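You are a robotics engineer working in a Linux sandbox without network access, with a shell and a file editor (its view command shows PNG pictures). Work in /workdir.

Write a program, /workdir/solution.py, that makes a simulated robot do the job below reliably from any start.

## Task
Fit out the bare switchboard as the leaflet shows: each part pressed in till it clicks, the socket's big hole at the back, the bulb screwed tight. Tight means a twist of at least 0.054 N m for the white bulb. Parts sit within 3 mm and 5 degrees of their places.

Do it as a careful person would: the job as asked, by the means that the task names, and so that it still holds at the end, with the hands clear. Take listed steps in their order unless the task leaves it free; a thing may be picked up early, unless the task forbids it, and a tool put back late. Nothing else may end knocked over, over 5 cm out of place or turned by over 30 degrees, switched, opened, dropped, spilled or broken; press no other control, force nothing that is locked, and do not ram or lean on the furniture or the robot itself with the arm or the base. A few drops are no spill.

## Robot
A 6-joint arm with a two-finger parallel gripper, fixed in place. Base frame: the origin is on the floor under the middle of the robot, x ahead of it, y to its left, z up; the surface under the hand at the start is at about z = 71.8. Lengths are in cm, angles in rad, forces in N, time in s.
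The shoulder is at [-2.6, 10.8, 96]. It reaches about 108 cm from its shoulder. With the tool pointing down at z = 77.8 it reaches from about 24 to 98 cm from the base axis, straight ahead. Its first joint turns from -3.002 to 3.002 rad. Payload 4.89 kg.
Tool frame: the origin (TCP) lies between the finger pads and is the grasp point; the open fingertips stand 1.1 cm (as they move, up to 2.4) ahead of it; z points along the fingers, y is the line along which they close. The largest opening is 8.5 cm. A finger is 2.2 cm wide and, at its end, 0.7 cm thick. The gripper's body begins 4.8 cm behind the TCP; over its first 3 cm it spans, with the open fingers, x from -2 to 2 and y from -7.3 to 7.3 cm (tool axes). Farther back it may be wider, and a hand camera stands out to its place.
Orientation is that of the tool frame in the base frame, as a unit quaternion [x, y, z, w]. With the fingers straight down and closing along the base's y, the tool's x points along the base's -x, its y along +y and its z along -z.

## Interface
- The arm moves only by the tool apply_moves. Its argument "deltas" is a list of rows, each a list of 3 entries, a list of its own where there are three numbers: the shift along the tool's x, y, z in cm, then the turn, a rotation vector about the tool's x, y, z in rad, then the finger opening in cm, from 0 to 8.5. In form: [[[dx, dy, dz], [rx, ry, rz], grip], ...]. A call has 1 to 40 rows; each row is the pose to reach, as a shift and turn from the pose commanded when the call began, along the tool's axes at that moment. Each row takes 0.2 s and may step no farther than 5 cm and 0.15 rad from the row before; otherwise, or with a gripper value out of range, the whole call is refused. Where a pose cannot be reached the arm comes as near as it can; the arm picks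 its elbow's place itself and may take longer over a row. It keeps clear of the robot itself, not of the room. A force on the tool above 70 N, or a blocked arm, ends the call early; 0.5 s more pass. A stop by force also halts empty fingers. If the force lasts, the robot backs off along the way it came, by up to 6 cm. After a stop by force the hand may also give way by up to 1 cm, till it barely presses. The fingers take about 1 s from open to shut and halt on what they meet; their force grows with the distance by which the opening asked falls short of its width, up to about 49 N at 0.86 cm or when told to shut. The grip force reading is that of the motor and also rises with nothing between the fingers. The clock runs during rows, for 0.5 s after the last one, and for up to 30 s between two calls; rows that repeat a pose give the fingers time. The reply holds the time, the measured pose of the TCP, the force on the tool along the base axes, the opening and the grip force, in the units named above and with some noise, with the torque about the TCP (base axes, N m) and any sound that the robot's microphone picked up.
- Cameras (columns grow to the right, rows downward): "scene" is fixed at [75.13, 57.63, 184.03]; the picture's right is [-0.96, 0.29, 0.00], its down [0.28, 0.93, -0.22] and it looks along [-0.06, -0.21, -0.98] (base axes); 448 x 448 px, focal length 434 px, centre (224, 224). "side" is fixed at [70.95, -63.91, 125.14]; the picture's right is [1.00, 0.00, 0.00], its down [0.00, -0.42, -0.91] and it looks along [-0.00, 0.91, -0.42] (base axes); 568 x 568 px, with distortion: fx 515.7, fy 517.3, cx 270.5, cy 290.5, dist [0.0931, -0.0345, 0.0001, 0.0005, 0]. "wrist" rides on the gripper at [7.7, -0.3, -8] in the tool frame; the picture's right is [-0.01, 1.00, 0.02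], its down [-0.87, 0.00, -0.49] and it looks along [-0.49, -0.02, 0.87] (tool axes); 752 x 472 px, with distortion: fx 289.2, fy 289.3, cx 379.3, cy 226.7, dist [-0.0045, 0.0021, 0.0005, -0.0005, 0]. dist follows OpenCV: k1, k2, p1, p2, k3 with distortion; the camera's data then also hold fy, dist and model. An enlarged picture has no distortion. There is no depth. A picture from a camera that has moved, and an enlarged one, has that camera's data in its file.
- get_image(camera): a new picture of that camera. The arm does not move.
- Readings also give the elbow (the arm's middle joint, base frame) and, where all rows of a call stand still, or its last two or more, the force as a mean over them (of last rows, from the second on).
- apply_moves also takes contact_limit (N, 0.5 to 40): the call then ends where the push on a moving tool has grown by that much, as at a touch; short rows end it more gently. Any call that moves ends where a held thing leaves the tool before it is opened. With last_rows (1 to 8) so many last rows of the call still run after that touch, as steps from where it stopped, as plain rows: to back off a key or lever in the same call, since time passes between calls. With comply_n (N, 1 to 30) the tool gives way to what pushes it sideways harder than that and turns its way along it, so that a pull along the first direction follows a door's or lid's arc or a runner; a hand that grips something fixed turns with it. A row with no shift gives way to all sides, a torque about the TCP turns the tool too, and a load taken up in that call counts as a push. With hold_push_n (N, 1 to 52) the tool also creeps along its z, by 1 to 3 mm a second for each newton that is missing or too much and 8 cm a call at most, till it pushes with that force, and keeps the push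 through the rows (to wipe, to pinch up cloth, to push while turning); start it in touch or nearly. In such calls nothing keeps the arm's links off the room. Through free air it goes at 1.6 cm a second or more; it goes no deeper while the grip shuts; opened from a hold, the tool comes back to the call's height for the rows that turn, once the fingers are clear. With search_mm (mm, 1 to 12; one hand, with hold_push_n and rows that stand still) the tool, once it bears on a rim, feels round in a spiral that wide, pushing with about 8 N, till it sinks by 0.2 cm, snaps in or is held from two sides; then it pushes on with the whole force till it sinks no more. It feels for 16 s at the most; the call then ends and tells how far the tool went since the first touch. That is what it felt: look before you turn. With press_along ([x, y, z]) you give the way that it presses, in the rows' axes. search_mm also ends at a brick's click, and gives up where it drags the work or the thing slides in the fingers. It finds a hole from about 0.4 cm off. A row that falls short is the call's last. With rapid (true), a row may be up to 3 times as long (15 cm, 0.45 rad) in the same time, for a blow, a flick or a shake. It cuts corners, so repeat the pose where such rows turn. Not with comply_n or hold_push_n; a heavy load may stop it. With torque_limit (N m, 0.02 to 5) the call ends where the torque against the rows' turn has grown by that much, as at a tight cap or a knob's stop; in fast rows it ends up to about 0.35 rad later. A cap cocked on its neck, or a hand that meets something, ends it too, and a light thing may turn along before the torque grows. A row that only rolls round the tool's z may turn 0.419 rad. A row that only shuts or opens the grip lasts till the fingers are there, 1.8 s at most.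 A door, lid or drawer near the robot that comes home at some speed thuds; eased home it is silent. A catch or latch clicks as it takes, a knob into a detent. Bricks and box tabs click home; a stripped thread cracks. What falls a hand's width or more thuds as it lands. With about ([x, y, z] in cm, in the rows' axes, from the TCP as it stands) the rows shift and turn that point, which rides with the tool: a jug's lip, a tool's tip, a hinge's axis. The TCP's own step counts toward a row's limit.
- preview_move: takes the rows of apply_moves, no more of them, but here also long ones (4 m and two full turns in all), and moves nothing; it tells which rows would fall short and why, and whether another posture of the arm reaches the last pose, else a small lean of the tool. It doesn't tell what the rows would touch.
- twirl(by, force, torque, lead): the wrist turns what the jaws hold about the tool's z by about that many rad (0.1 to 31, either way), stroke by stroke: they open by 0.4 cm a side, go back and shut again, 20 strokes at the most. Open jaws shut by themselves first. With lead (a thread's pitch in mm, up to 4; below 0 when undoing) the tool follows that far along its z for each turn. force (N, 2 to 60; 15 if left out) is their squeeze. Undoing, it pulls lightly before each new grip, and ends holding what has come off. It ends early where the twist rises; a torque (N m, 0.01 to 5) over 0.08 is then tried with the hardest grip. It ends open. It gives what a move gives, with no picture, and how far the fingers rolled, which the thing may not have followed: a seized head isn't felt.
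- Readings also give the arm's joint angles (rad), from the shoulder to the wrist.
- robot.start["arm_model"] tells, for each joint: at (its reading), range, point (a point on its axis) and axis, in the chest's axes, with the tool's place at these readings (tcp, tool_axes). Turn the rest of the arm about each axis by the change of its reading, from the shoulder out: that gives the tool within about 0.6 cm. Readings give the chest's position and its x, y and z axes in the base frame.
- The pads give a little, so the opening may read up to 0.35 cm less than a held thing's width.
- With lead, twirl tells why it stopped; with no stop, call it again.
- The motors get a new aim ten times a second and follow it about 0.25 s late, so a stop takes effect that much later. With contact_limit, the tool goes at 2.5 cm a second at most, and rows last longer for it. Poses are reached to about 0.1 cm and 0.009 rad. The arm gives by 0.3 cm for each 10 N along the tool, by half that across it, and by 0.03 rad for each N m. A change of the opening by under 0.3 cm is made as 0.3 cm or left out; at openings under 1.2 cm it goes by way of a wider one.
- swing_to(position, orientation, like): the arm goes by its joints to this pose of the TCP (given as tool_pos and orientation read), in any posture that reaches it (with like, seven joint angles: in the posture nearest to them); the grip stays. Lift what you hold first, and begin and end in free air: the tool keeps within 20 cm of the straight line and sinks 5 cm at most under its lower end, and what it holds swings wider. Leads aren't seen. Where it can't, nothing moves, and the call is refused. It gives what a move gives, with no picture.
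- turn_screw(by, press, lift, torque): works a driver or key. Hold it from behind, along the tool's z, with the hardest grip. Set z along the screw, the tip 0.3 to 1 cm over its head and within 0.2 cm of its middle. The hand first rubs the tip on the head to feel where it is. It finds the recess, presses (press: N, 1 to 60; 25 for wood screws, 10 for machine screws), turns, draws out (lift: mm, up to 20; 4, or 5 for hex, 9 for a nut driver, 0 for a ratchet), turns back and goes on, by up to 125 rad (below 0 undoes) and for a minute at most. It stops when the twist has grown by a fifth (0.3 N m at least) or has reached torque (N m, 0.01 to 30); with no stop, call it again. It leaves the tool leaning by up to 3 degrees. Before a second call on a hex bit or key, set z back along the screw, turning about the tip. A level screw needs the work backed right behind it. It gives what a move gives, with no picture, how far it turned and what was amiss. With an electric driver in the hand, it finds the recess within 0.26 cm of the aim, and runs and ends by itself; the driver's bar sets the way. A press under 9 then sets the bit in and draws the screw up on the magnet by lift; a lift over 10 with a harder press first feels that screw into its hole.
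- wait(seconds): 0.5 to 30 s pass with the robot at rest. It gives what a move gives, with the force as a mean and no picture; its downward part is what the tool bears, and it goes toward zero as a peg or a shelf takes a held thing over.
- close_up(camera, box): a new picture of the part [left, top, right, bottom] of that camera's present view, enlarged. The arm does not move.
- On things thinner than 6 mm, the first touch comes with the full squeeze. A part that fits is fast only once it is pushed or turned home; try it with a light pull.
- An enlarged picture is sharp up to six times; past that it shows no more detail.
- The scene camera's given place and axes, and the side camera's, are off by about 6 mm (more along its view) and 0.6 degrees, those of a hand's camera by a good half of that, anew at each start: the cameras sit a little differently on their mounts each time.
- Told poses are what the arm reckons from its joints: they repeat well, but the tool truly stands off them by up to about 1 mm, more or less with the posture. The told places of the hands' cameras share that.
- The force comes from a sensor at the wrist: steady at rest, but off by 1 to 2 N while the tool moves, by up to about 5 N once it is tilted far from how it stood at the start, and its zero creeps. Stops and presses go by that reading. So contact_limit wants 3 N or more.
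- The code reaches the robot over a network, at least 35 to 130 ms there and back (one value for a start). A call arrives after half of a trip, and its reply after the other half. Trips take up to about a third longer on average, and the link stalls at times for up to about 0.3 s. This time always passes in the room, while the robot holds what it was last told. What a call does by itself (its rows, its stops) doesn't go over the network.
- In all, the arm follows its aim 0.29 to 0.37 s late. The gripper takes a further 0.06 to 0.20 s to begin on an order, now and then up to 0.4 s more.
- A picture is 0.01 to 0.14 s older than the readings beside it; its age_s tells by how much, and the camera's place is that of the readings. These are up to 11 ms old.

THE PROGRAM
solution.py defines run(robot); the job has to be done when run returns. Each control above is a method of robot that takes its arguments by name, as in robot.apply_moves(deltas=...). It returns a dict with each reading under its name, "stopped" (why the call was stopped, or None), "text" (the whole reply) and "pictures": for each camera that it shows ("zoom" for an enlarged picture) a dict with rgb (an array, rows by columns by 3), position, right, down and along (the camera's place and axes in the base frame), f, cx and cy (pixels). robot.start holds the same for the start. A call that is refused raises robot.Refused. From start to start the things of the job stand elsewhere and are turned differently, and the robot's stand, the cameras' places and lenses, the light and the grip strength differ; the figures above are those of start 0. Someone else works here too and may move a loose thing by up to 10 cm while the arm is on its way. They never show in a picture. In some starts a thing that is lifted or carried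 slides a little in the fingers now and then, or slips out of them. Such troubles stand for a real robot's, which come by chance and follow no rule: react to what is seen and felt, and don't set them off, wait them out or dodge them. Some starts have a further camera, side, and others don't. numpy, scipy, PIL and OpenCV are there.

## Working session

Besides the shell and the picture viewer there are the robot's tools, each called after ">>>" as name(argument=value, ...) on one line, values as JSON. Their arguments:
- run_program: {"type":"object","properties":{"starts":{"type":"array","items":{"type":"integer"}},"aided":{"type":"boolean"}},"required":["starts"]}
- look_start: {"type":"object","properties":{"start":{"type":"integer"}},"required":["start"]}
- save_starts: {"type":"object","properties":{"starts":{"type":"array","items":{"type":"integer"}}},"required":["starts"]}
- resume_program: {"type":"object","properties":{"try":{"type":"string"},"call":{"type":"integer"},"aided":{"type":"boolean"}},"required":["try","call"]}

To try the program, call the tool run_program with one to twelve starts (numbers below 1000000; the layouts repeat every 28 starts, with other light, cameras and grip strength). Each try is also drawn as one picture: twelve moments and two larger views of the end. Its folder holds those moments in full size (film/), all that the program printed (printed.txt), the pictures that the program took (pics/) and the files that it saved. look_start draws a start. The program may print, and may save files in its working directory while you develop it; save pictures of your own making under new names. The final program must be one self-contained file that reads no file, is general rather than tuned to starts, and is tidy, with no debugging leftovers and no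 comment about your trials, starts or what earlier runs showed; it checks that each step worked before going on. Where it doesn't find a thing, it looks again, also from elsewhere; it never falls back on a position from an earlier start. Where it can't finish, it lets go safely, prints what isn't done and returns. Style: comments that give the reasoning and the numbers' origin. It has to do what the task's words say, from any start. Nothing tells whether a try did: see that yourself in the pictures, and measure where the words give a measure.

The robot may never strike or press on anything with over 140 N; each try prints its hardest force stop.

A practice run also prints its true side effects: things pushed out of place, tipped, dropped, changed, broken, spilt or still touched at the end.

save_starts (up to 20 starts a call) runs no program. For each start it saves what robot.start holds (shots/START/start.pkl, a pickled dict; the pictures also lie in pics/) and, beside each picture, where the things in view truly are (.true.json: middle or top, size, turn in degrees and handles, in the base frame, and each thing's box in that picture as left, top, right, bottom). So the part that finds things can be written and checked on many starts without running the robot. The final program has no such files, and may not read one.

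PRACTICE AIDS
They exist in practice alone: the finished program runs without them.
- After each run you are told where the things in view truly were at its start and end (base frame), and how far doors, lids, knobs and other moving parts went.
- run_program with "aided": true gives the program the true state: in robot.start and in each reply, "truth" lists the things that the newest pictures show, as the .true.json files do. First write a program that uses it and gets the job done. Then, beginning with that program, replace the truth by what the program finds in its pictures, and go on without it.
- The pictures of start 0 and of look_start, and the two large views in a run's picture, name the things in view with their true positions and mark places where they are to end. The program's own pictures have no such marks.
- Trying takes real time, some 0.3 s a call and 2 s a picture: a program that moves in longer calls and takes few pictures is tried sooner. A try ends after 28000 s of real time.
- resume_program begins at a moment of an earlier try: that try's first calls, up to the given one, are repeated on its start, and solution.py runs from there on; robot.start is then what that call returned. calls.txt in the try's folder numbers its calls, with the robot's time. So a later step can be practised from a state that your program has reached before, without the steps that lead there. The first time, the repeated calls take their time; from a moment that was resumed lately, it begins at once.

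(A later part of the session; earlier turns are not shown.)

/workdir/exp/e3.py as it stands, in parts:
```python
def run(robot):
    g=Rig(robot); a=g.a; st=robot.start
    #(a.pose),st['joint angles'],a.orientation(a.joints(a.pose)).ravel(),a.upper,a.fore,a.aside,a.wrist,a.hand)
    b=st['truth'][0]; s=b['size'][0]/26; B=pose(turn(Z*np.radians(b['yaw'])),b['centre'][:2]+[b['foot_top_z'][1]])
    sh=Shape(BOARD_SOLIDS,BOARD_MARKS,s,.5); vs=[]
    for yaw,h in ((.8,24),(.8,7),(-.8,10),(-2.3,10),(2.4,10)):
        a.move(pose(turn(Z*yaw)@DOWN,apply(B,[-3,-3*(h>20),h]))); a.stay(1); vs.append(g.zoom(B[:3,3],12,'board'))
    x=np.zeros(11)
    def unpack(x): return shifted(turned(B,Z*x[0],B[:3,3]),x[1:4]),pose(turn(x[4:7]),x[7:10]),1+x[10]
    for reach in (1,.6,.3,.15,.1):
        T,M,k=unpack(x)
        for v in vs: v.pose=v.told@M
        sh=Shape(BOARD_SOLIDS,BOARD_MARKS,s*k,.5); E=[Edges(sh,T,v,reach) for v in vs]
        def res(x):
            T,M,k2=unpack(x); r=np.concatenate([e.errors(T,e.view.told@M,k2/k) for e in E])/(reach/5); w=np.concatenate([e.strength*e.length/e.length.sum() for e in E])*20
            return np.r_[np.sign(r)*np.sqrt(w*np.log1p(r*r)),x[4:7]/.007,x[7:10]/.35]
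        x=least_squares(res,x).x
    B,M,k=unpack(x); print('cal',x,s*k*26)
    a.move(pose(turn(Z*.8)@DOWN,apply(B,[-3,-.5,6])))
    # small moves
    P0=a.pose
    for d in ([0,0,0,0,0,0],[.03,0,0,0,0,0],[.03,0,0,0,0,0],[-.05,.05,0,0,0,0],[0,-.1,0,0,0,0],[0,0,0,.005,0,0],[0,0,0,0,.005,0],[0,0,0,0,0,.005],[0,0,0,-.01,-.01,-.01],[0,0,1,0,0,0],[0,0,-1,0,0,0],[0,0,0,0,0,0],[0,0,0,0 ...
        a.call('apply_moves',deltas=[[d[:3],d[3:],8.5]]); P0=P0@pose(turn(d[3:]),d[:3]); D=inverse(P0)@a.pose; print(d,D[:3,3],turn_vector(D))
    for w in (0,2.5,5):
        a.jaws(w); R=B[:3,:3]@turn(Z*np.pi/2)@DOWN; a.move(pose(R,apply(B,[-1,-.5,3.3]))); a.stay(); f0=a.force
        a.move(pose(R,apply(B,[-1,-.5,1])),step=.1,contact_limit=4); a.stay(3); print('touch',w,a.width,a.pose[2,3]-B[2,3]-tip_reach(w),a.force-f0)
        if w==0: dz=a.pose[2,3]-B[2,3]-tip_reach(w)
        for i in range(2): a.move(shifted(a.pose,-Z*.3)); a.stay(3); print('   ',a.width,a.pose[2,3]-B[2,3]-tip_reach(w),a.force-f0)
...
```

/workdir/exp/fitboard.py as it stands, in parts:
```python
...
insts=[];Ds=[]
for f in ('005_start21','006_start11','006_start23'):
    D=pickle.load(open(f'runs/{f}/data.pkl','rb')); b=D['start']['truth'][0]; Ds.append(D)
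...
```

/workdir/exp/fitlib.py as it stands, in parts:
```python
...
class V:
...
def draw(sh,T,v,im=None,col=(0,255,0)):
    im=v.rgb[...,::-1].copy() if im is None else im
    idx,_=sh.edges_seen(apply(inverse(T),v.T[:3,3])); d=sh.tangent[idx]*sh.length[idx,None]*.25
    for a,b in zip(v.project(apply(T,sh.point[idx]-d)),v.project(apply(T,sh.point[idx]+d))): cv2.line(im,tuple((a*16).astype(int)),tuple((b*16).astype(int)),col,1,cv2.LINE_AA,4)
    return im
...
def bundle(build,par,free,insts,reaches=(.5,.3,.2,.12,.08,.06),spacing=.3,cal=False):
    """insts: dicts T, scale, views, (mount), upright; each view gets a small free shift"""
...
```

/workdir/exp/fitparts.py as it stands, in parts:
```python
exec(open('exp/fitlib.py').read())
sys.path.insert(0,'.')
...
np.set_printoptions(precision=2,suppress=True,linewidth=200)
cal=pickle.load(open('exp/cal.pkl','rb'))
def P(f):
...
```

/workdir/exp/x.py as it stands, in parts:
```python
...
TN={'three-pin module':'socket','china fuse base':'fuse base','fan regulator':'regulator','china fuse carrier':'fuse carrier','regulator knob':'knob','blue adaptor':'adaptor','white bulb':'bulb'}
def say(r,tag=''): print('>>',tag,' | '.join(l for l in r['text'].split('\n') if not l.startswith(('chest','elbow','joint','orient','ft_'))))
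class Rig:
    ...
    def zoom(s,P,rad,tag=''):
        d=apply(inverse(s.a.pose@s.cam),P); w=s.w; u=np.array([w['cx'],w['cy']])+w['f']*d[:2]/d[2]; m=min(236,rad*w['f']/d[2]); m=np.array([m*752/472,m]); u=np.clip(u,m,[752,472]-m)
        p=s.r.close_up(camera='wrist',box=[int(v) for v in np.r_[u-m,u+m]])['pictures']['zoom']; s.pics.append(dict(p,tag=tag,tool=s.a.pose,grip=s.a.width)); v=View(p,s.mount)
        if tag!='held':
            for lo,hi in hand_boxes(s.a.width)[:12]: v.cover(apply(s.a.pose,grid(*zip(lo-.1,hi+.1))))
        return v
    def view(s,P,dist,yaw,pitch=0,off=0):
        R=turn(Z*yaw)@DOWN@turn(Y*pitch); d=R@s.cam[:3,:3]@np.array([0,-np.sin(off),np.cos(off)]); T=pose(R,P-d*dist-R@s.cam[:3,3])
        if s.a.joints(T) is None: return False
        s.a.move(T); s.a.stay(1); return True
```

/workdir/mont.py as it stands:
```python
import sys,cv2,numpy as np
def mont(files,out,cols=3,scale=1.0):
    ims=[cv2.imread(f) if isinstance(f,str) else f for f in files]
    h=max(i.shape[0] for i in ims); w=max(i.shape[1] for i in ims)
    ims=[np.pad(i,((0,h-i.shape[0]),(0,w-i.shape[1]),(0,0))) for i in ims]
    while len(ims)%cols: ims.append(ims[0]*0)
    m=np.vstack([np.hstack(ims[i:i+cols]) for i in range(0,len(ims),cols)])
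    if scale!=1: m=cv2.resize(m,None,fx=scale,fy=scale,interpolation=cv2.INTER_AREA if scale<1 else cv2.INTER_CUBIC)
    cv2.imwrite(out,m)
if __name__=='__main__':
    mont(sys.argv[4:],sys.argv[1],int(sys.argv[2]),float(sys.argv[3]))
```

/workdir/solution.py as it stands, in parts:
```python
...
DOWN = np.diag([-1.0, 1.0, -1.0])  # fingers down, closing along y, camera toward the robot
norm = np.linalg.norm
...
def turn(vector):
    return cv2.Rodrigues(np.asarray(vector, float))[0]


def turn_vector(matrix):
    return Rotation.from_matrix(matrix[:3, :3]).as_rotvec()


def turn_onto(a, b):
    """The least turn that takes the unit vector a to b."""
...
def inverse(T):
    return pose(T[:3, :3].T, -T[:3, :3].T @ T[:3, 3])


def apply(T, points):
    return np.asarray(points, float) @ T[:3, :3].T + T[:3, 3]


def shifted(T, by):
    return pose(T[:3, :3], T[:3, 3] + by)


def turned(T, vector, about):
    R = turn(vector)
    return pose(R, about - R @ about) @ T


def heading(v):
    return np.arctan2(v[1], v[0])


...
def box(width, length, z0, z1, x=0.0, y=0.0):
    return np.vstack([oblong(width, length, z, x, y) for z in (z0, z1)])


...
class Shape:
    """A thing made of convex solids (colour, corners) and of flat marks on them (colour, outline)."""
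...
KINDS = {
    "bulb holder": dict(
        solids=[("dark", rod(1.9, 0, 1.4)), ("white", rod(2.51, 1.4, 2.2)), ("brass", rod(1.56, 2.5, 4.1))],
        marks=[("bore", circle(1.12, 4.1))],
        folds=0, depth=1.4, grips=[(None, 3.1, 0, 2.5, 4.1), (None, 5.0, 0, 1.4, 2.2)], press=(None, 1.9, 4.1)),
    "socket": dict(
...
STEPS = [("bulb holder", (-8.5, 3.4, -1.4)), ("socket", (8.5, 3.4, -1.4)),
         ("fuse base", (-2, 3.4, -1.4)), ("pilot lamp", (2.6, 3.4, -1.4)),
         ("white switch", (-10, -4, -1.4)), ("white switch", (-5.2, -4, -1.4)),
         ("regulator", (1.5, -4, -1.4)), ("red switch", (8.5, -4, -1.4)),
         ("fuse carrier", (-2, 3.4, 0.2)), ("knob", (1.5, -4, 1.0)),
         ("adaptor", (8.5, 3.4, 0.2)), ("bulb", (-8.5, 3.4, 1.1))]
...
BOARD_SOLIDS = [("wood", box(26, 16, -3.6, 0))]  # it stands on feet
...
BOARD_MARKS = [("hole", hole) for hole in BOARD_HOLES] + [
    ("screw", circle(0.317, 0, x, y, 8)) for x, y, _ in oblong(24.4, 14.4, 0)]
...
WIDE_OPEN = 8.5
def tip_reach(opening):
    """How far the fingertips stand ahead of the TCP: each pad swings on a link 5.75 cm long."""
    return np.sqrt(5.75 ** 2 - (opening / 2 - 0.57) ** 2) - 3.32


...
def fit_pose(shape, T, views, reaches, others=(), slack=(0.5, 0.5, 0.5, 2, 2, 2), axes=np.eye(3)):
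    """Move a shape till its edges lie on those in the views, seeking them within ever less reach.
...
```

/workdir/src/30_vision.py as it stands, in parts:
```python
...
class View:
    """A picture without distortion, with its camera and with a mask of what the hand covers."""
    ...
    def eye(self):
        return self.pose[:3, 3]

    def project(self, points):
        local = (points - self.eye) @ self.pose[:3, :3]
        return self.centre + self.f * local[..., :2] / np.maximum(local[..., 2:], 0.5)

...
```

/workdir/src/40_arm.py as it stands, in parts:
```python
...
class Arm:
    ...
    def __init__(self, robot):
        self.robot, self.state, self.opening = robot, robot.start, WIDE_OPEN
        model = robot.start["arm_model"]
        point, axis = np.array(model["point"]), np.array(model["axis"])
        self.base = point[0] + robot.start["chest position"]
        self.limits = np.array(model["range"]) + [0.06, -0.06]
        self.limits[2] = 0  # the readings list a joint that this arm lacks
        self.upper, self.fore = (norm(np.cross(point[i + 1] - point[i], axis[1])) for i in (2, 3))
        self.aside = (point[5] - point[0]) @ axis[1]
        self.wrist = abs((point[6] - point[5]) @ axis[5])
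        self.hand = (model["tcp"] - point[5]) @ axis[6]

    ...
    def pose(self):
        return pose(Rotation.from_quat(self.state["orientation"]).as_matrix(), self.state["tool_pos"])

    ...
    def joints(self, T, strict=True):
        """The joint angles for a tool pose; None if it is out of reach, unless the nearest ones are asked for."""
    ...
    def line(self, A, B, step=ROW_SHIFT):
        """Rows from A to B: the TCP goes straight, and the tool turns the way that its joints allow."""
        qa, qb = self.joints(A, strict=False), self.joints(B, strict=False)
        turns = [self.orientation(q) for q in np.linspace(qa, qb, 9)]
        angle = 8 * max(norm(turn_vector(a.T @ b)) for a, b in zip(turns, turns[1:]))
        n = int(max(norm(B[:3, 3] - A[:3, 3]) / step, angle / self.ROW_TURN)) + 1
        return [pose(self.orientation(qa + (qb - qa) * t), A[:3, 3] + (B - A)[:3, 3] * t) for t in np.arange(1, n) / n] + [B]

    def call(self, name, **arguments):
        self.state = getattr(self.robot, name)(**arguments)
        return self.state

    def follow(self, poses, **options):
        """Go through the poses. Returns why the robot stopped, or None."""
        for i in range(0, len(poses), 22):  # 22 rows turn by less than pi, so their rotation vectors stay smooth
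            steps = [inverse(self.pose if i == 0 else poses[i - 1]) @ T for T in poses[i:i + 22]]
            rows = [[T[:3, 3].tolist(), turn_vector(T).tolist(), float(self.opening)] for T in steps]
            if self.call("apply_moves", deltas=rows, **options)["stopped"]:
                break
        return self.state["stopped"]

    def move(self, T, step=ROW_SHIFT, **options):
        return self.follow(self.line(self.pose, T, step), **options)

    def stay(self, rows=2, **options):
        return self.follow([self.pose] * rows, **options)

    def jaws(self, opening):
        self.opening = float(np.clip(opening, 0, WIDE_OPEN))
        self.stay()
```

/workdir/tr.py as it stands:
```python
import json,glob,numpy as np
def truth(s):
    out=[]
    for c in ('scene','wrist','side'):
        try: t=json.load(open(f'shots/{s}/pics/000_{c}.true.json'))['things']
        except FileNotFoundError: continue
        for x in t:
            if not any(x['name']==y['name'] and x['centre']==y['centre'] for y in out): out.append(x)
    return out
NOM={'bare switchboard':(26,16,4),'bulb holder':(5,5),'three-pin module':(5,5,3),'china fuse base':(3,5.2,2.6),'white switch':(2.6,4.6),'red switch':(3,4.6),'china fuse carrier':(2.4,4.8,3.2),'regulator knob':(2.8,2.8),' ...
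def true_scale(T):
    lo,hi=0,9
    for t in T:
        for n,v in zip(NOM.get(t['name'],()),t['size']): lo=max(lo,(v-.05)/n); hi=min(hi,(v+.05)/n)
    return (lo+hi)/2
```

View /workdir/v/a.png

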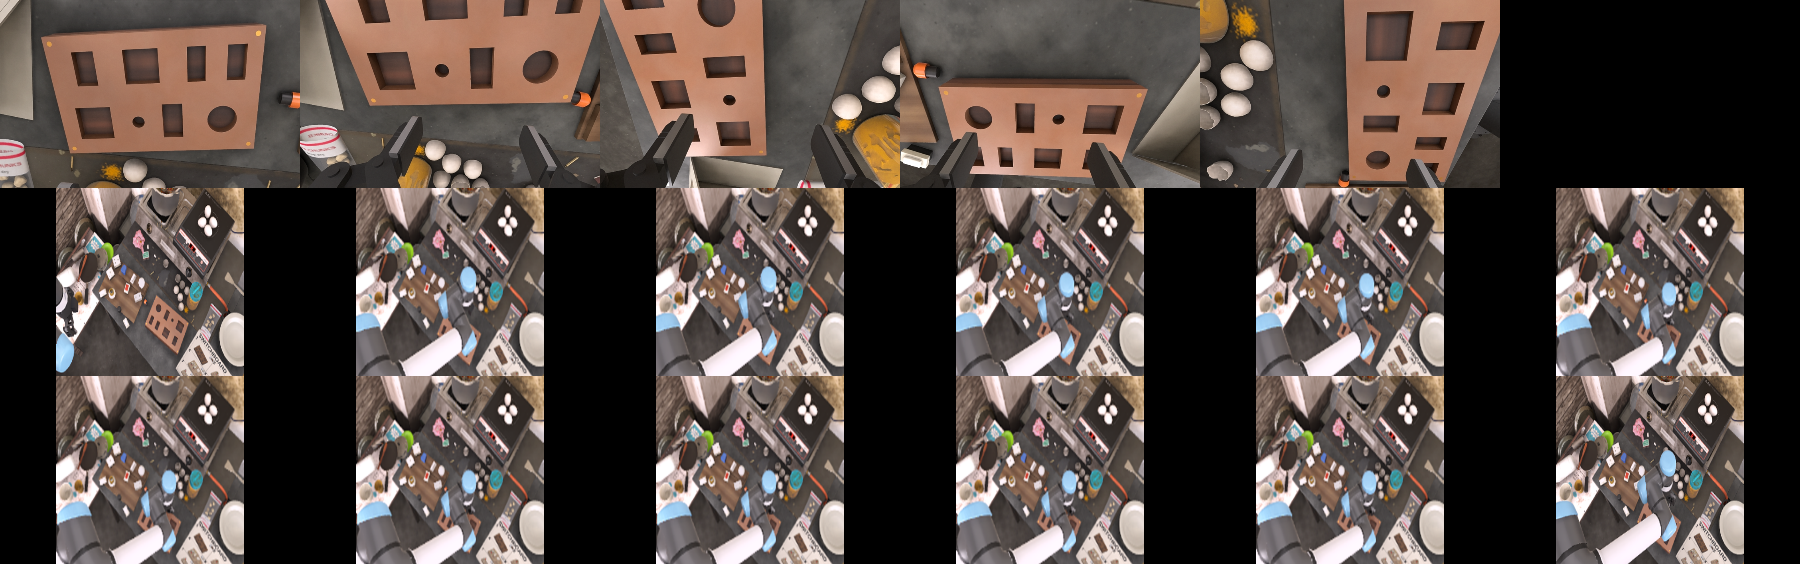

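```bash
cd /workdir && python3 - <<'E'
s=open('src/40_arm.py').read()
i=s.index("    def call(self")
s=s[:i]+'''    def call(self, name, **arguments):
        self.state = getattr(self.robot, name)(**arguments)
        self.aim = self.pose
        return self.state

    def follow(self, poses, **options):
        """Go through the poses. Returns why the robot stopped, or None."""
        for i in range(0, len(poses), 22):  # 22 rows turn by less than pi, so their rotation vectors stay smooth
            start, goal = self.aim, poses[i:i + 22][-1]
            steps = [inverse(start) @ T for T in poses[i:i + 22]]
            rows = [[T[:3, 3].round(4).tolist(), turn_vector(T).round(5).tolist(), self.opening] for T in steps]
            if self.call("apply_moves", deltas=rows, **options)["stopped"] or "hold_push_n" in options:
                break
            # Rows count from the pose last commanded, which is not told. Unloaded, the tool stays within a
            # millimetre of it, so the measured pose slowly corrects the one reckoned here.
            off = np.r_[turn_vector(self.pose @ inverse(goal)), (self.pose - goal)[:3, 3]]
            share = 0 if norm(self.force) > 4 else 1 if norm(off[3:]) > 0.25 or norm(off[:3]) > 0.025 else 0.2
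            self.aim = shifted(turned(goal, share * off[:3], goal[:3, 3]), share * off[3:])
        return self.state["stopped"]

    def move(self, T, step=ROW_SHIFT, **options):
        return self.follow(self.line(self.aim, T, step), **options)

    def stay(self, rows=2, **options):
        return self.follow([self.aim] * rows, **options)

    def jaws(self, opening):
        self.opening = float(np.clip(opening, 0, WIDE_OPEN))
        self.stay()


'''
s=s.replace("""        model = robot.start["arm_model"]""","""        self.aim = self.pose
        model = robot.start["arm_model"]""")
open('src/40_arm.py','w').write(s)
s=open('exp/e3.py').read()
s=s[:s.index("    # small moves")].replace("((.8,24),(.8,7),","((.8,7),(.8,24),").replace("    sh=Shape(BOARD_SOLIDS,BOARD_MARKS,s,.5); vs=[]","""    a.move(pose(turn(Z*.8)@DOWN,apply(B,[-3,0,7]))); tr=robot.get_image(camera='wrist')['truth']; b=tr[0]; B=pose(turn(Z*np.radians(b['yaw'])),b['centre'][:2]+[b['foot_top_z'][1]]); vs=[]""")
s+='''    a.jaws(0); R=B[:3,:3]@turn(Z*np.pi/2)@DOWN; a.move(pose(R,apply(B,[-1,-.5,3.8])))
    a.move(pose(R,apply(B,[-1,-.5,1])),step=.15,contact_limit=4); dz=a.pose[2,3]-B[2,3]-tip_reach(0); a.move(pose(R,apply(B,[-3,0,12])))
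    B=shifted(B,Z*dz); M=M.copy(); M[:3,3]+=g.cam[:3,:3].T@(-Z*dz); print(dz,B[:3,3],M[:3,3]); g.mount=M; s*=k
    board=Shape(BOARD_SOLIDS,BOARD_MARKS,s,.4); things=[dict(t,name=TN.get(t['name'],t['name'])) for t in st['truth']]; done=[]
    for name,seat in STEPS:
        t=[t for t in things if t['name']==name][0]; things.remove(t)
        if t['tilt']>5: continue
        K=KINDS[name]; sh=Shape(K['solids'],K['marks'],s,.2); print('==',name,a.state['time'])
        R=turn(Z*np.radians(t['yaw'])); T=pose(R,t['centre']-R@sh.middle); a.jaws(8.5); vs=[]
        for yaw,pitch in ((-.5,-.2),(.8,0)):
            if g.view(np.array(t['centre']),20,yaw,pitch): vs.append(g.zoom(np.array(t['centre']),6))
        T=fit_pose(sh,T,vs,(.4,.2,.1,.07))
        ax,w,hl,z0,z1=K['grips'][1 if name=='socket' else 0]; w*=s; ax=X if ax is None else ax
        tipz=z0*s+.12 if name!='bulb' else 3.9*s
        for flip in (1,-1):
            G=pose(np.column_stack([np.cross(flip*ax,-Z),flip*ax,-Z]),Z*(tipz+tip_reach(w))); S=B@pose(place=np.array(seat)*s)
            if K['folds']==0: T=pose(B[:3,:3],T[:3,3])
            if a.joints(T@G) is not None and a.joints(S@G) is not None and (K['folds']!=0 or flip<0) and not (K['folds']==1 and G[0,0]>0): break
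        if K['folds']>1 and G[1,0]>0: S=S@pose(turn(Z*np.pi))
        a.opening=w+1.2; a.move(shifted(T@G,Z*5)); a.move(T@G,contact_limit=6); a.jaws(0 if name!='bulb' else w-.3); print('grip',w,a.width,a.state['grasp_force'],a.force)
        a.move(shifted(a.aim,Z*2),.5); a.move(shifted(a.aim,Z*10)); H=inverse(G)
        a.move(shifted(S@G,Z*10)); d=K['depth']*s; a.move(shifted(S@G,Z*(d+.5))); a.stay()
        v=g.zoom(apply(a.pose@H,sh.middle),5,'held'); tool=v.told@inverse(g.cam)
        P=fit_pose(sh,tool@H,[v],(.3,.15,.08,.05),slack=(.02,.1,.02,.3,.1,.3),axes=tool[:3,:3]); D=inverse(tool)@P@inverse(H); print('inhand',turn_vector(D),(inverse(tool)@P)[:3,3]-H[:3,3]); H=inverse(tool)@P
        v=g.zoom(apply(a.pose@H,sh.middle),15,'hover')
        B2=fit_pose(board,B,[v],(.3,.15,.08),[(sh,P)]+[(x,B@y) for x,y in done]); D=inverse(B)@B2; print('board',turn_vector(D),apply(B2,np.array(seat)*s)-apply(B,np.array(seat)*s))
        S=B2@inverse(B)@S; B=pose(turn(Z*heading(B2[:,0])),[B2[0,3],B2[1,3],B[2,3]])
        if K['folds']==0: S=pose(turn_onto(P[:3,2],S[:3,2])@P[:3,:3],S[:3,3])
        a.move(shifted(S@inverse(H),Z*(d+.2))); a.stay(); f0=a.force
        def rep(tag):
            D=inverse(S)@a.pose@H; print('  ',tag,D[:3,3].round(2),turn_vector(D),(a.force-f0).round(1),a.width,a.state['time'],[l for l in a.state['text'].split('\\n') if not l.startswith(('chest','elbow','joint','orient','ft_','time','tool_pos','contact','mean','grip','grasp','stopped in'))])
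        rep('hover')
        a.move(S@inverse(H),step=.2,contact_limit=5); rep('touch')
        if (inverse(S)@a.pose@H)[2,3]>d-.25: a.stay(5,hold_push_n=10,search_mm=3); rep('search')
        if name=='bulb':
            for i in range(2): say(a.call('twirl',by=10,force=20,torque=.07,lead=2)); rep('twirl') if 0 else print((inverse(S)@a.pose@H)[:3,3])
        else:
          for F in (12,22,32,45):
            a.stay(6,hold_push_n=F); rep(F)
            if 'click' in a.state['text']: break
        a.jaws(w+.8); a.move(shifted(a.pose,Z*3),1); a.move(shifted(a.pose,Z*7)); v=g.zoom(apply(S,sh.middle),6,'after'); P=fit_pose(sh,S,[v],(.4,.2,.1,.06),slack=(.01,.01,.02,.02,.02,1)); print('   after',(inverse(S)@P)[:3,3])
        done.append((sh,inverse(B)@S))
    pickle.dump(dict(B=B,M=M,s=s,pics=g.pics,truth=st['truth']),open('data.pkl','wb'))
'''
open('exp/e4.py','w').write(s)
E
cat src/*.py exp/x.py exp/e4.py > solution.py
```

```text
(no output)
```

>>> run_program(starts=[24], aided=true)

```text
start 24: the program ran to its end; ended at 602 s after 334 calls; force stops 0; side effects: none; picture: runs/009_start24/film.png
truly, at the start (base frame, cm): bare switchboard middle [70.8, 42.3, 73.4], turned -37.0 degrees; bulb holder middle [33.4, 61.5, 74.2], turned 146.0 degrees; three-pin module middle [37.7, 77.4, 73.7], turned -73.0 degrees; china fuse base middle [51.9, 57.6, 73.5], turned 101.0 degrees; pilot lamp middle [57.5, 55.0, 72.4], turned -44.0 degrees; white switch middle [26.9, 62.5, 73.6], turned 107.0 degrees; white switch middle [42.6, 46.4, 72.8], turned 30.0 degrees; fan regulator middle [32.7, 71.9, 73.8], turned -61.0 degrees; red switch middle [44.4, 62.8, 73.6], turned -27.0 degrees; china fuse carrier middle [49.3, 67.4, 73.8], turned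 139.0 degrees; regulator knob middle [38.0, 53.6, 73.1], turned 13.0 degrees; blue adaptor middle [43.0, 72.3, 74.0], turned -37.0 degrees; white bulb middle [55.3, 62.9, 75.8], turned 45.0 degrees
truly, at the end (base frame, cm): bare switchboard middle [70.6, 42.1, 73.4], turned -36.0 degrees; bulb holder middle [65.7, 49.9, 76.0], turned 140.0 degrees; three-pin module middle [79.4, 39.9, 75.5], turned -36.0 degrees; china fuse base middle [71.0, 46.1, 75.3], turned 144.0 degrees; pilot lamp middle [57.5, 55.0, 72.4], turned -44.0 degrees; white switch middle [60.2, 44.8, 75.4], turned 144.0 degrees; white switch middle [64.0, 42.0, 75.4], turned 144.0 degrees; fan regulator middle [35.8, 62.8, 73.8], turned -63.0 degrees; red switch middle [75.1, 33.9, 75.4], turned 144.0 degrees; china fuse carrier middle [71.0, 46.1, 77.2], turned 144.0 degrees; regulator knob middle [69.6, 38.2, 74.9], turned 14.0 degrees; blue adaptor middle [79.5, 40.1, 77.4], turned -36.0 degrees; white bulb middle [65.7, 49.9, 80.1], turned -80.0 degrees; eggshell half middle [82.7, 50.3, 72.5], turned -105.0 degrees; eggshell half middle [80.4, 59.2, 72.5], turned 155.0 degrees; blue jar lid middle [91.0, 51.7, 83.2], turned -45.0 degrees
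truly, parts that move: matchbox tray slides from 0 (shut) to 33 (open) mm: 0 at the start, 0 to 0 on the way, 0 at the end
8.1] 1.39 418.4 []
   32 [-0.04  0.03  0.13] [-0.002 -0.006  0.006] [-9.5 -5.1 29.8] 1.39 420.4 ['heard: snap']
   45 [-0.04 -0.01  0.09] [ 0.002 -0.006  0.006] [-11.8  -5.9  41.9] 1.39 422.4 []
   after [-0.024 -0.018  0.061]
== knob 428.0
grip 2.792178917074837 2.75 63.6 [0.66 1.52 0.14]
inhand [-0.005 -0.009 -0.   ] [0.008 0.    0.013]
board [0.    0.001 0.   ] [ 0.01  -0.012 -0.008]
   hover [-0.03 -0.06  1.07] [-0.     0.     0.001] [0. 0. 0.] 2.75 455.3 []
   touch [ 0.04 -0.05  0.01] [-0.     0.     0.001] [0.4 0.1 0.6] 2.75 457.3 []
   12 [ 0.03 -0.04 -1.69] [-0.001  0.003 -0.001] [-1.5 -1.1  7.1] 2.75 459.2 []
   22 [ 0.03 -0.03 -1.69] [ 0.002  0.004 -0.001] [-5.4 -3.  21.4] 2.75 461.2 []
   32 [ 0.03 -0.03 -1.69] [ 0.002  0.004 -0.001] [-8.2 -4.2 31.1] 2.75 463.2 []
   45 [ 0.06  0.08 -1.66] [ 0.005 -0.003  0.001] [-9.3 -5.2 43.5] 2.75 465.2 []
   after [-0.     0.001  0.114]
== adaptor 470.6
grip 3.8891063487828084 3.88 63.8 [0.68 1.04 0.11]
inhand [-0.004 -0.01  -0.003] [-0.018 -0.152  0.025]
board [-0.001 -0.     0.   ] [-0.003  0.004 -0.009]
   hover [-0.03 -0.02  1.6 ] [-0.002  0.001  0.   ] [0. 0. 0.] 3.88 499.6 []
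   touch [0.07 0.   0.97] [ 0.    -0.001  0.   ] [-0.1 -0.2  1.5] 3.88 501.5 []
   12 [0.05 0.04 0.51] [-0.     0.001  0.   ] [-1.5 -0.3  7.9] 3.88 503.5 []
   22 [0.05 0.03 0.36] [ 0.    -0.001  0.   ] [-3.9 -1.5 19.6] 3.88 505.5 []
   32 [ 0.05  0.03 -0.06] [-0.    -0.005  0.   ] [-5.3 -2.9 28.4] 3.88 507.5 ['heard: snap']
   45 [ 0.05  0.04 -0.07] [ 0.001 -0.004  0.   ] [-8.4 -4.5 43.3] 3.88 509.5 []
   after [ 0.029 -0.01  -0.005]
== bulb 514.4
grip 4.437570064636795 4.4 16.7 [0.24 1.19 0.14]
inhand [ 0.001 -0.002 -0.003] [ 0.145 -0.017  0.079]
board [ 0.002  0.    -0.   ] [0.004 0.017 0.017]
   hover [-0.01 -0.07  1.88] [-0.001 -0.001 -0.   ] [0. 0. 0.] 4.4 541.1 []
   touch [ 0.03 -0.    0.41] [-0.001 -0.001 -0.   ] [-0.2  0.6  0.5] 4.4 543.6 []
>>  time: 584.3 | tool_pos: [65.73, 49.87, 82.85] | contact_force: [0.5, 1.1, -0.7] | mean force: [0.44, 1.1, -0.69] | grip_width: 6.32 | grasp_force: 0.0 | fingers rolled: 8.011 | strokes: 5 | stopped: the twist at the wrist rose to the torque asked for
[-0.084 -0.043  0.201]
>>  time: 597.6 | tool_pos: [65.73, 49.89, 82.93] | contact_force: [0.1, 1.5, -0.6] | mean force: [0.34, 1.53, -0.68] | grip_width: 6.27 | grasp_force: 0.1 | fingers rolled: 0.017 | strokes: 2 | stopped: the twist at the wrist rose to the torque asked for
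[-0.094 -0.029  0.281]
   after [-0.011 -0.01   0.077]
```

```bash
cd /workdir; cut -c1-420 runs/009_start24/printed.txt | head -n -8
```

```text
cal [ 0.002 -0.071  0.016  0.157  0.004 -0.001 -0.005 -0.608 -0.195 -0.147  0.001] 25.927375658552055
-0.17845700824763044 [70.729 42.316 75.378] [-0.602 -0.274  0.013]
== bulb holder 40.1
grip 3.091340943904284 3.08 63.5 [ 0.27 -0.46  0.38]
inhand [-0.002  0.    -0.002] [-0.076 -0.008 -0.022]
board [0.001 0.001 0.   ] [0.016 0.023 0.008]
   hover [-0.03  0.06  1.6 ] [-0.002 -0.001 -0.   ] [0. 0. 0.] 3.08 67.6 []
   touch [-0.02  0.03  1.29] [-0.002 -0.001 -0.   ] [ 0.2 -0.7  0.8] 3.08 69.1 []
   search [0.03 0.01 0.56] [-0.001 -0.003 -0.   ] [-0.4 -1.5  6.7] 3.08 72.5 ['the tool went since the first touch: [0.02, -0.02, -0.74]']
   12 [0.04 0.   0.56] [-0.002 -0.001 -0.   ] [-2.6 -1.8 10.1] 3.08 74.5 []
   22 [0.04 0.03 0.43] [-0.002 -0.001 -0.   ] [-5.  -3.4 19.4] 3.08 76.5 []
   32 [ 0.03  0.   -0.07] [ 0.     0.    -0.002] [-6.8 -4.6 27.3] 3.08 78.5 ['heard: snap']
   45 [ 0.04  0.02 -0.08] [ 0.004 -0.002 -0.002] [-10.5  -7.1  42.4] 3.08 80.5 []
   after [-0.023 -0.039 -0.021]
== socket 86.1
grip 4.98603378049078 5.0 61.5 [0.07 0.52 0.76]
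inhand [-0.001  0.003 -0.002] [ 0.086 -0.013  0.015]
board [-0.    -0.001  0.002] [-0.014 -0.048  0.001]
   hover [ 0.02 -0.02  1.67] [ 0.001  0.004 -0.002] [0. 0. 0.] 5.0 117.9 []
   touch [-0.03  0.01  1.01] [-0.004  0.     0.007] [-0.2  0.5  1.5] 5.0 119.9 []
   12 [-0.06 -0.01  0.58] [-0.006  0.002  0.007] [-2.7  0.1  7.1] 5.0 121.9 []
   22 [-0.04  0.03  0.39] [-0.006  0.002  0.007] [-7.4 -1.7 18.3] 5.0 123.8 []
   32 [-0.04  0.01 -0.04] [-0.002 -0.004  0.007] [-10.9  -2.6  27.4] 5.0 125.8 ['heard: snap']
   45 [-0.04  0.01 -0.06] [-0.002 -0.004  0.007] [-16.   -4.5  42.6] 5.0 127.8 []
   after [-0.003 -0.004  0.059]
== fuse base 133.4
grip 2.991620268294468 2.99 63.5 [0.31 0.22 0.11]
inhand [ 0.001 -0.002 -0.002] [ 0.026 -0.019 -0.069]
board [-0.     0.     0.001] [ 0.005  0.027 -0.013]
   hover [0.05 0.03 1.58] [ 0.002 -0.004 -0.001] [0. 0. 0.] 2.99 161.0 []
   touch [-0.03 -0.01  0.83] [ 0.001 -0.002 -0.001] [ 0.5 -0.   0.8] 2.99 163.0 []
   12 [-0.03 -0.01  0.77] [-0.003  0.    -0.001] [-0.1 -1.5  9.9] 2.99 165.0 []
   22 [-0.03 -0.03  0.05] [-0.002  0.002 -0.001] [-1.3 -2.3 15.4] 2.99 167.0 ['heard: snap']
   32 [-0.04 -0.03  0.04] [-0.004  0.003 -0.001] [-5.5 -4.7 29.8] 2.99 168.9 []
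   45 [-0.04 -0.04  0.03] [-0.007  0.002 -0.001] [-9.2 -6.7 42.4] 2.99 170.9 []
   after [-0.012  0.011  0.022]
== white switch 177.0
grip 2.592737565855206 2.6 63.4 [-0.17  0.81  0.26]
inhand [ 0.006  0.003 -0.003] [-0.016 -0.027 -0.074]
board [-0.001  0.002  0.   ] [-0.006  0.021  0.004]
   hover [-0.05 -0.01  1.54] [ 0.001  0.006 -0.003] [0. 0. 0.] 2.6 206.2 []
   touch [-0.03  0.01  1.34] [-0.001 -0.006 -0.003] [-0.5  0.1  0. ] 2.6 207.5 []
   search [-0.02  0.39  0.21] [-0.008  0.002  0.005] [-1.   0.1  7.2] 2.6 213.8 ['the tool went since the first touch: [-0.27, -0.3, 0.01]']
   12 [-0.03  0.38  0.19] [-0.008  0.002  0.008] [-4.8 -3.9 11. ] 2.6 215.8 []
   22 [-0.03  0.38  0.18] [-0.01   0.003  0.008] [-5.9 -5.5 20.8] 2.6 217.8 []
   32 [-0.04  0.37  0.17] [-0.01   0.003  0.011] [-8.7 -7.1 30.6] 2.6 219.8 []
   45 [-0.01  0.37  0.07] [-0.012  0.004  0.008] [-12.8  -8.8  42.3] 2.6 221.8 ['heard: snap']
   after [-0.003  0.04  -0.141]
== white switch 226.8
grip 2.592737565855206 2.6 64.3 [ 0.34 -0.13  0.63]
inhand [ 0.003 -0.004 -0.002] [ 0.067 -0.026 -0.012]
board [0.001 0.    0.014] [-0.161 -0.23  -0.023]
   hover [0.   0.04 1.6 ] [-0.001 -0.001  0.   ] [0. 0. 0.] 2.6 257.0 []
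   touch [-0.01  0.03  0.23] [-0.001 -0.001  0.   ] [-0.1  0.2  0. ] 2.6 259.8 []
   12 [-0.04  0.01  0.22] [-0.     0.001  0.   ] [-3.1 -1.4 10.5] 2.6 261.7 []
   22 [-0.07  0.02  0.21] [-0.002  0.002  0.   ] [-4.9 -2.7 19.7] 2.6 263.7 []
   32 [-0.03  0.06  0.08] [-0.001  0.004  0.   ] [-7.4 -4.2 29.2] 2.6 265.7 ['heard: snap']
   45 [-0.02  0.05  0.07] [-0.004  0.003  0.   ] [-12.2  -6.2  42.4] 2.6 267.7 []
   after [-0.002  0.002  0.087]
== regulator 272.7
grip 4.587151078051518 0.0 46.7 [1.   0.58 0.99]
inhand [-0.003  0.012  0.005] [ 0.03  -0.    -0.032]
board [-0. -0.  0.] [-0.005  0.001 -0.015]
   hover [-0.01 -0.02  1.58] [-0.    -0.    -0.005] [0. 0. 0.] 0.0 307.5 []
   touch [-0.01 -0.03  0.  ] [ 0.002 -0.001  0.004] [-0.3  0.3  0.2] 0.0 309.9 []
   12 [ 0.02 -0.05 -1.23] [0.003 0.001 0.004] [-1.8 -0.5  7.6] 0.0 311.9 []
   22 [ 0.03 -0.04 -1.23] [ 0.005 -0.003  0.004] [-4.8 -1.6 20. ] 0.0 313.9 []
   32 [ 0.03 -0.04 -1.23] [ 0.008 -0.002  0.004] [-7.3 -2.5 30.5] 0.0 315.9 []
   45 [ 0.02 -0.04 -1.24] [ 0.01  -0.003  0.004] [-10.2  -3.4  42.6] 0.0 317.9 []
   after [-0.001 -0.001  0.058]
== red switch 325.8
grip 2.991620268294468 2.99 63.9 [0.36 0.62 0.93]
inhand [ 0.007 -0.002 -0.002] [ 0.057 -0.031  0.002]
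board [ 0.    -0.001  0.001] [-0.001 -0.057 -0.006]
   hover [-0.02 -0.01  1.53] [ 0.002 -0.004 -0.002] [0. 0. 0.] 2.99 361.4 []
   touch [-0.03 -0.01  0.18] [ 0.002 -0.004 -0.002] [ 0.1 -0.3  1. ] 2.99 363.9 []
   12 [-0.07 -0.01  0.15] [-0.001 -0.001 -0.   ] [-2.5 -1.2 10.1] 2.99 365.9 []
   22 [-0.07 -0.01  0.14] [-0.001 -0.001 -0.   ] [-5.6 -2.1 20. ] 2.99 367.9 []
   32 [-0.02  0.02  0.05] [-0.     0.001 -0.   ] [-8.5 -2.7 29.5] 2.99 369.9 ['heard: snap']
   45 [-0.02  0.02  0.05] [-0.002  0.002 -0.   ] [-12.   -4.   42.7] 2.99 371.9 []
   after [ 0.007 -0.003  0.037]
== fuse carrier 377.1
grip 1.3960894585374184 1.39 63.9 [0.67 1.41 0.22]
inhand [ 0.002  0.051 -0.003] [ 0.055 -0.023 -0.072]
board [ 0.001  0.001 -0.   ] [-0.001  0.018 -0.012]
   hover [-0.04 -0.03  1.21] [0.004 0.002 0.004] [0. 0. 0.] 1.39 404.3 []
   touch [-0.03  0.05  0.88] [0.008 0.002 0.004] [-0.8 -2.3 -0.2] 1.39 405.8 []
   search [-0.04  0.05  0.47] [-0.018 -0.018  0.004] [-1. -2.  7.] 1.39 414.4 ['the tool went since the first touch: [0.01, -0.15, -0.38]']
   12 [-0.05  0.05  0.45] [-0.02  -0.014  0.004] [-4.1 -1.5 10.5] 1.39 416.4 []
   22 [-0.04  0.03  0.17] [-0.012 -0.012  0.004] [-6.3 -2.2 18.1] 1.39 418.4 []
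   32 [-0.04  0.03  0.13] [-0.002 -0.006  0.006] [-9.5 -5.1 29.8] 1.39 420.4 ['heard: snap']
   45 [-0.04 -0.01  0.09] [ 0.002 -0.006  0.006] [-11.8  -5.9  41.9] 1.39 422.4 []
   after [-0.024 -0.018  0.061]
== knob 428.0
grip 2.792178917074837 2.75 63.6 [0.66 1.52 0.14]
inhand [-0.005 -0.009 -0.   ] [0.008 0.    0.013]
board [0.    0.001 0.   ] [ 0.01  -0.012 -0.008]
   hover [-0.03 -0.06  1.07] [-0.     0.     0.001] [0. 0. 0.] 2.75 455.3 []
   touch [ 0.04 -0.05  0.01] [-0.     0.     0.001] [0.4 0.1 0.6] 2.75 457.3 []
   12 [ 0.03 -0.04 -1.69] [-0.001  0.003 -0.001] [-1.5 -1.1  7.1] 2.75 459.2 []
   22 [ 0.03 -0.03 -1.69] [ 0.002  0.004 -0.001] [-5.4 -3.  21.4] 2.75 461.2 []
   32 [ 0.03 -0.03 -1.69] [ 0.002  0.004 -0.001] [-8.2 -4.2 31.1] 2.75 463.2 []
   45 [ 0.06  0.08 -1.66] [ 0.005 -0.003  0.001] [-9.3 -5.2 43.5] 2.75 465.2 []
   after [-0.     0.001  0.114]
== adaptor 470.6
grip 3.8891063487828084 3.88 63.8 [0.68 1.04 0.11]
inhand [-0.004 -0.01  -0.003] [-0.018 -0.152  0.025]
board [-0.001 -0.     0.   ] [-0.003  0.004 -0.009]
   hover [-0.03 -0.02  1.6 ] [-0.002  0.001  0.   ] [0. 0. 0.] 3.88 499.6 []
   touch [0.07 0.   0.97] [ 0.    -0.001  0.   ] [-0.1 -0.2  1.5] 3.88 501.5 []
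   12 [0.05 0.04 0.51] [-0.     0.001  0.   ] [-1.5 -0.3  7.9] 3.88 503.5 []
   22 [0.05 0.03 0.36] [ 0.    -0.001  0.   ] [-3.9 -1.5 19.6] 3.88 505.5 []
   32 [ 0.05  0.03 -0.06] [-0.    -0.005  0.   ] [-5.3 -2.9 28.4] 3.88 507.5 ['heard: snap']
   45 [ 0.05  0.04 -0.07] [ 0.001 -0.004  0.   ] [-8.4 -4.5 43.3] 3.88 509.5 []
   after [ 0.029 -0.01  -0.005]
== bulb 514.4
grip 4.437570064636795 4.4 16.7 [0.24 1.19 0.14]
inhand [ 0.001 -0.002 -0.003] [ 0.145 -0.017  0.079]
```

```bash
cd /workdir && export OMP_NUM_THREADS=1 OPENBLAS_NUM_THREADS=1
cat > exp/fitleaf.py <<'E'
exec(open('exp/fitlib.py').read())
for f in ('src/20_parts.py','src/30_vision.py'): exec(open(f).read())
sys.path.insert(0,'.')
from mont import mont
from tr import *
def leaf(p): return [('white',np.array([[x,y+t,z] for x in (-20,20) for y,z in ((0,0),(p['y'],p['z'])) for t in (0,.15)]))],[]
insts=[]
for s in (1,8,32):
    d=pickle.load(open(f'shots/{s}/start.pkl','rb')); t=[t for t in truth(s) if 'leaf' in t['name']][0]; k=t['size'][0]/40; R=turn(Z*np.radians(t['yaw']))
    vs=[]
    for c in ('scene','side','wrist'):
        p=dict(d['pictures'][c]); p['rgb']=View(p).rgb; v=V(p); u=v.project(np.array(t['centre']))
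        if c!='wrist' and (u>0).all() and (u<568).all(): vs.append(v)
    insts.append(dict(T=pose(R,np.array(t['centre'][:2]+t['foot_top_z'][:1])-R@Y*t['size'][1]/2),scale=k,mount=np.eye(4),upright=True,views=vs,z=t['foot_top_z'][0])); print(np.array(t['size'])/k,insts[-1]['T'][:3,3])
par=bundle(leaf,dict(y=11.5,z=25.2),['y'],insts,(3,2,1.5,1,.7),1.);print(par,[I['T'][:3,3].round(1) for I in insts])
ims=[cv2.resize(draw(Shape(leaf(par)[0]+[('white',box(40,18.3,0,.1,0,9.15))],[],I['scale'],1),I['T'],v),(400,400)) for I in insts[::2] for v in I['views']]
D=pickle.load(open('runs/006_start11/data.pkl','rb')); M,s,B=pickle.load(open('exp/cal.pkl','rb'))['006_start11']
F=pose(turn(Z*np.radians(-61)),[55.9,61.6,B[2,3]-4*s]); k=22; xs,ys=np.meshgrid(np.arange(-18*k,18*k)/k,-np.arange(-13*k,13*k)/k); out=[]
p={a:np.array(v) for a,v in json.load(open('runs/003_start0/pics/011_zoom.json')).items()}; p['rgb']=cv2.imread('runs/003_start0/pics/011_zoom.png'); v=V(p); s=.935
for z in (.85,1.75):
    F=pose(turn(Z*np.radians(-55)),[45.8-.8,59.8+1,71.8]); u=v.project(apply(F,np.stack([xs,ys,0*xs+z],-1)*s)).astype('f4'); im=cv2.remap((255*(p['rgb']/255)**.7).astype('u1'),u[...,0],u[...,1],cv2.INTER_CUBIC)
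    for j in range(0,36*k,2*k): im[::5,j]=(0,255,255); cv2.putText(im,str(j//k-18),(j,12),0,.4,(0,0,255),1)
    for j in range(k,26*k,2*k): im[j,::5]=(0,255,255); cv2.putText(im,str(13-j//k),(0,j),0,.4,(0,0,255),1)
    out.append(im)
cv2.imwrite('v/a.png',np.vstack([np.hstack(ims)[:,:1584],np.hstack(out)]))
E
python3 exp/fitleaf.py
```

```text
[40.         18.35051546 25.25773196] [86.50073299  5.89849679 71.7       ]
[40.         18.37837838 25.25798526] [87.9356911  13.60420789 71.5       ]
[40.         18.3033419  25.29562982] [92.68670429  1.52061287 72.6       ]
{'y': np.float64(12.248535600916902), 'z': 25.2} [array([86.2,  6.4, 71.6]), array([88.5, 13.8, 70.8]), array([96.6, -0.4, 70. ])]
```

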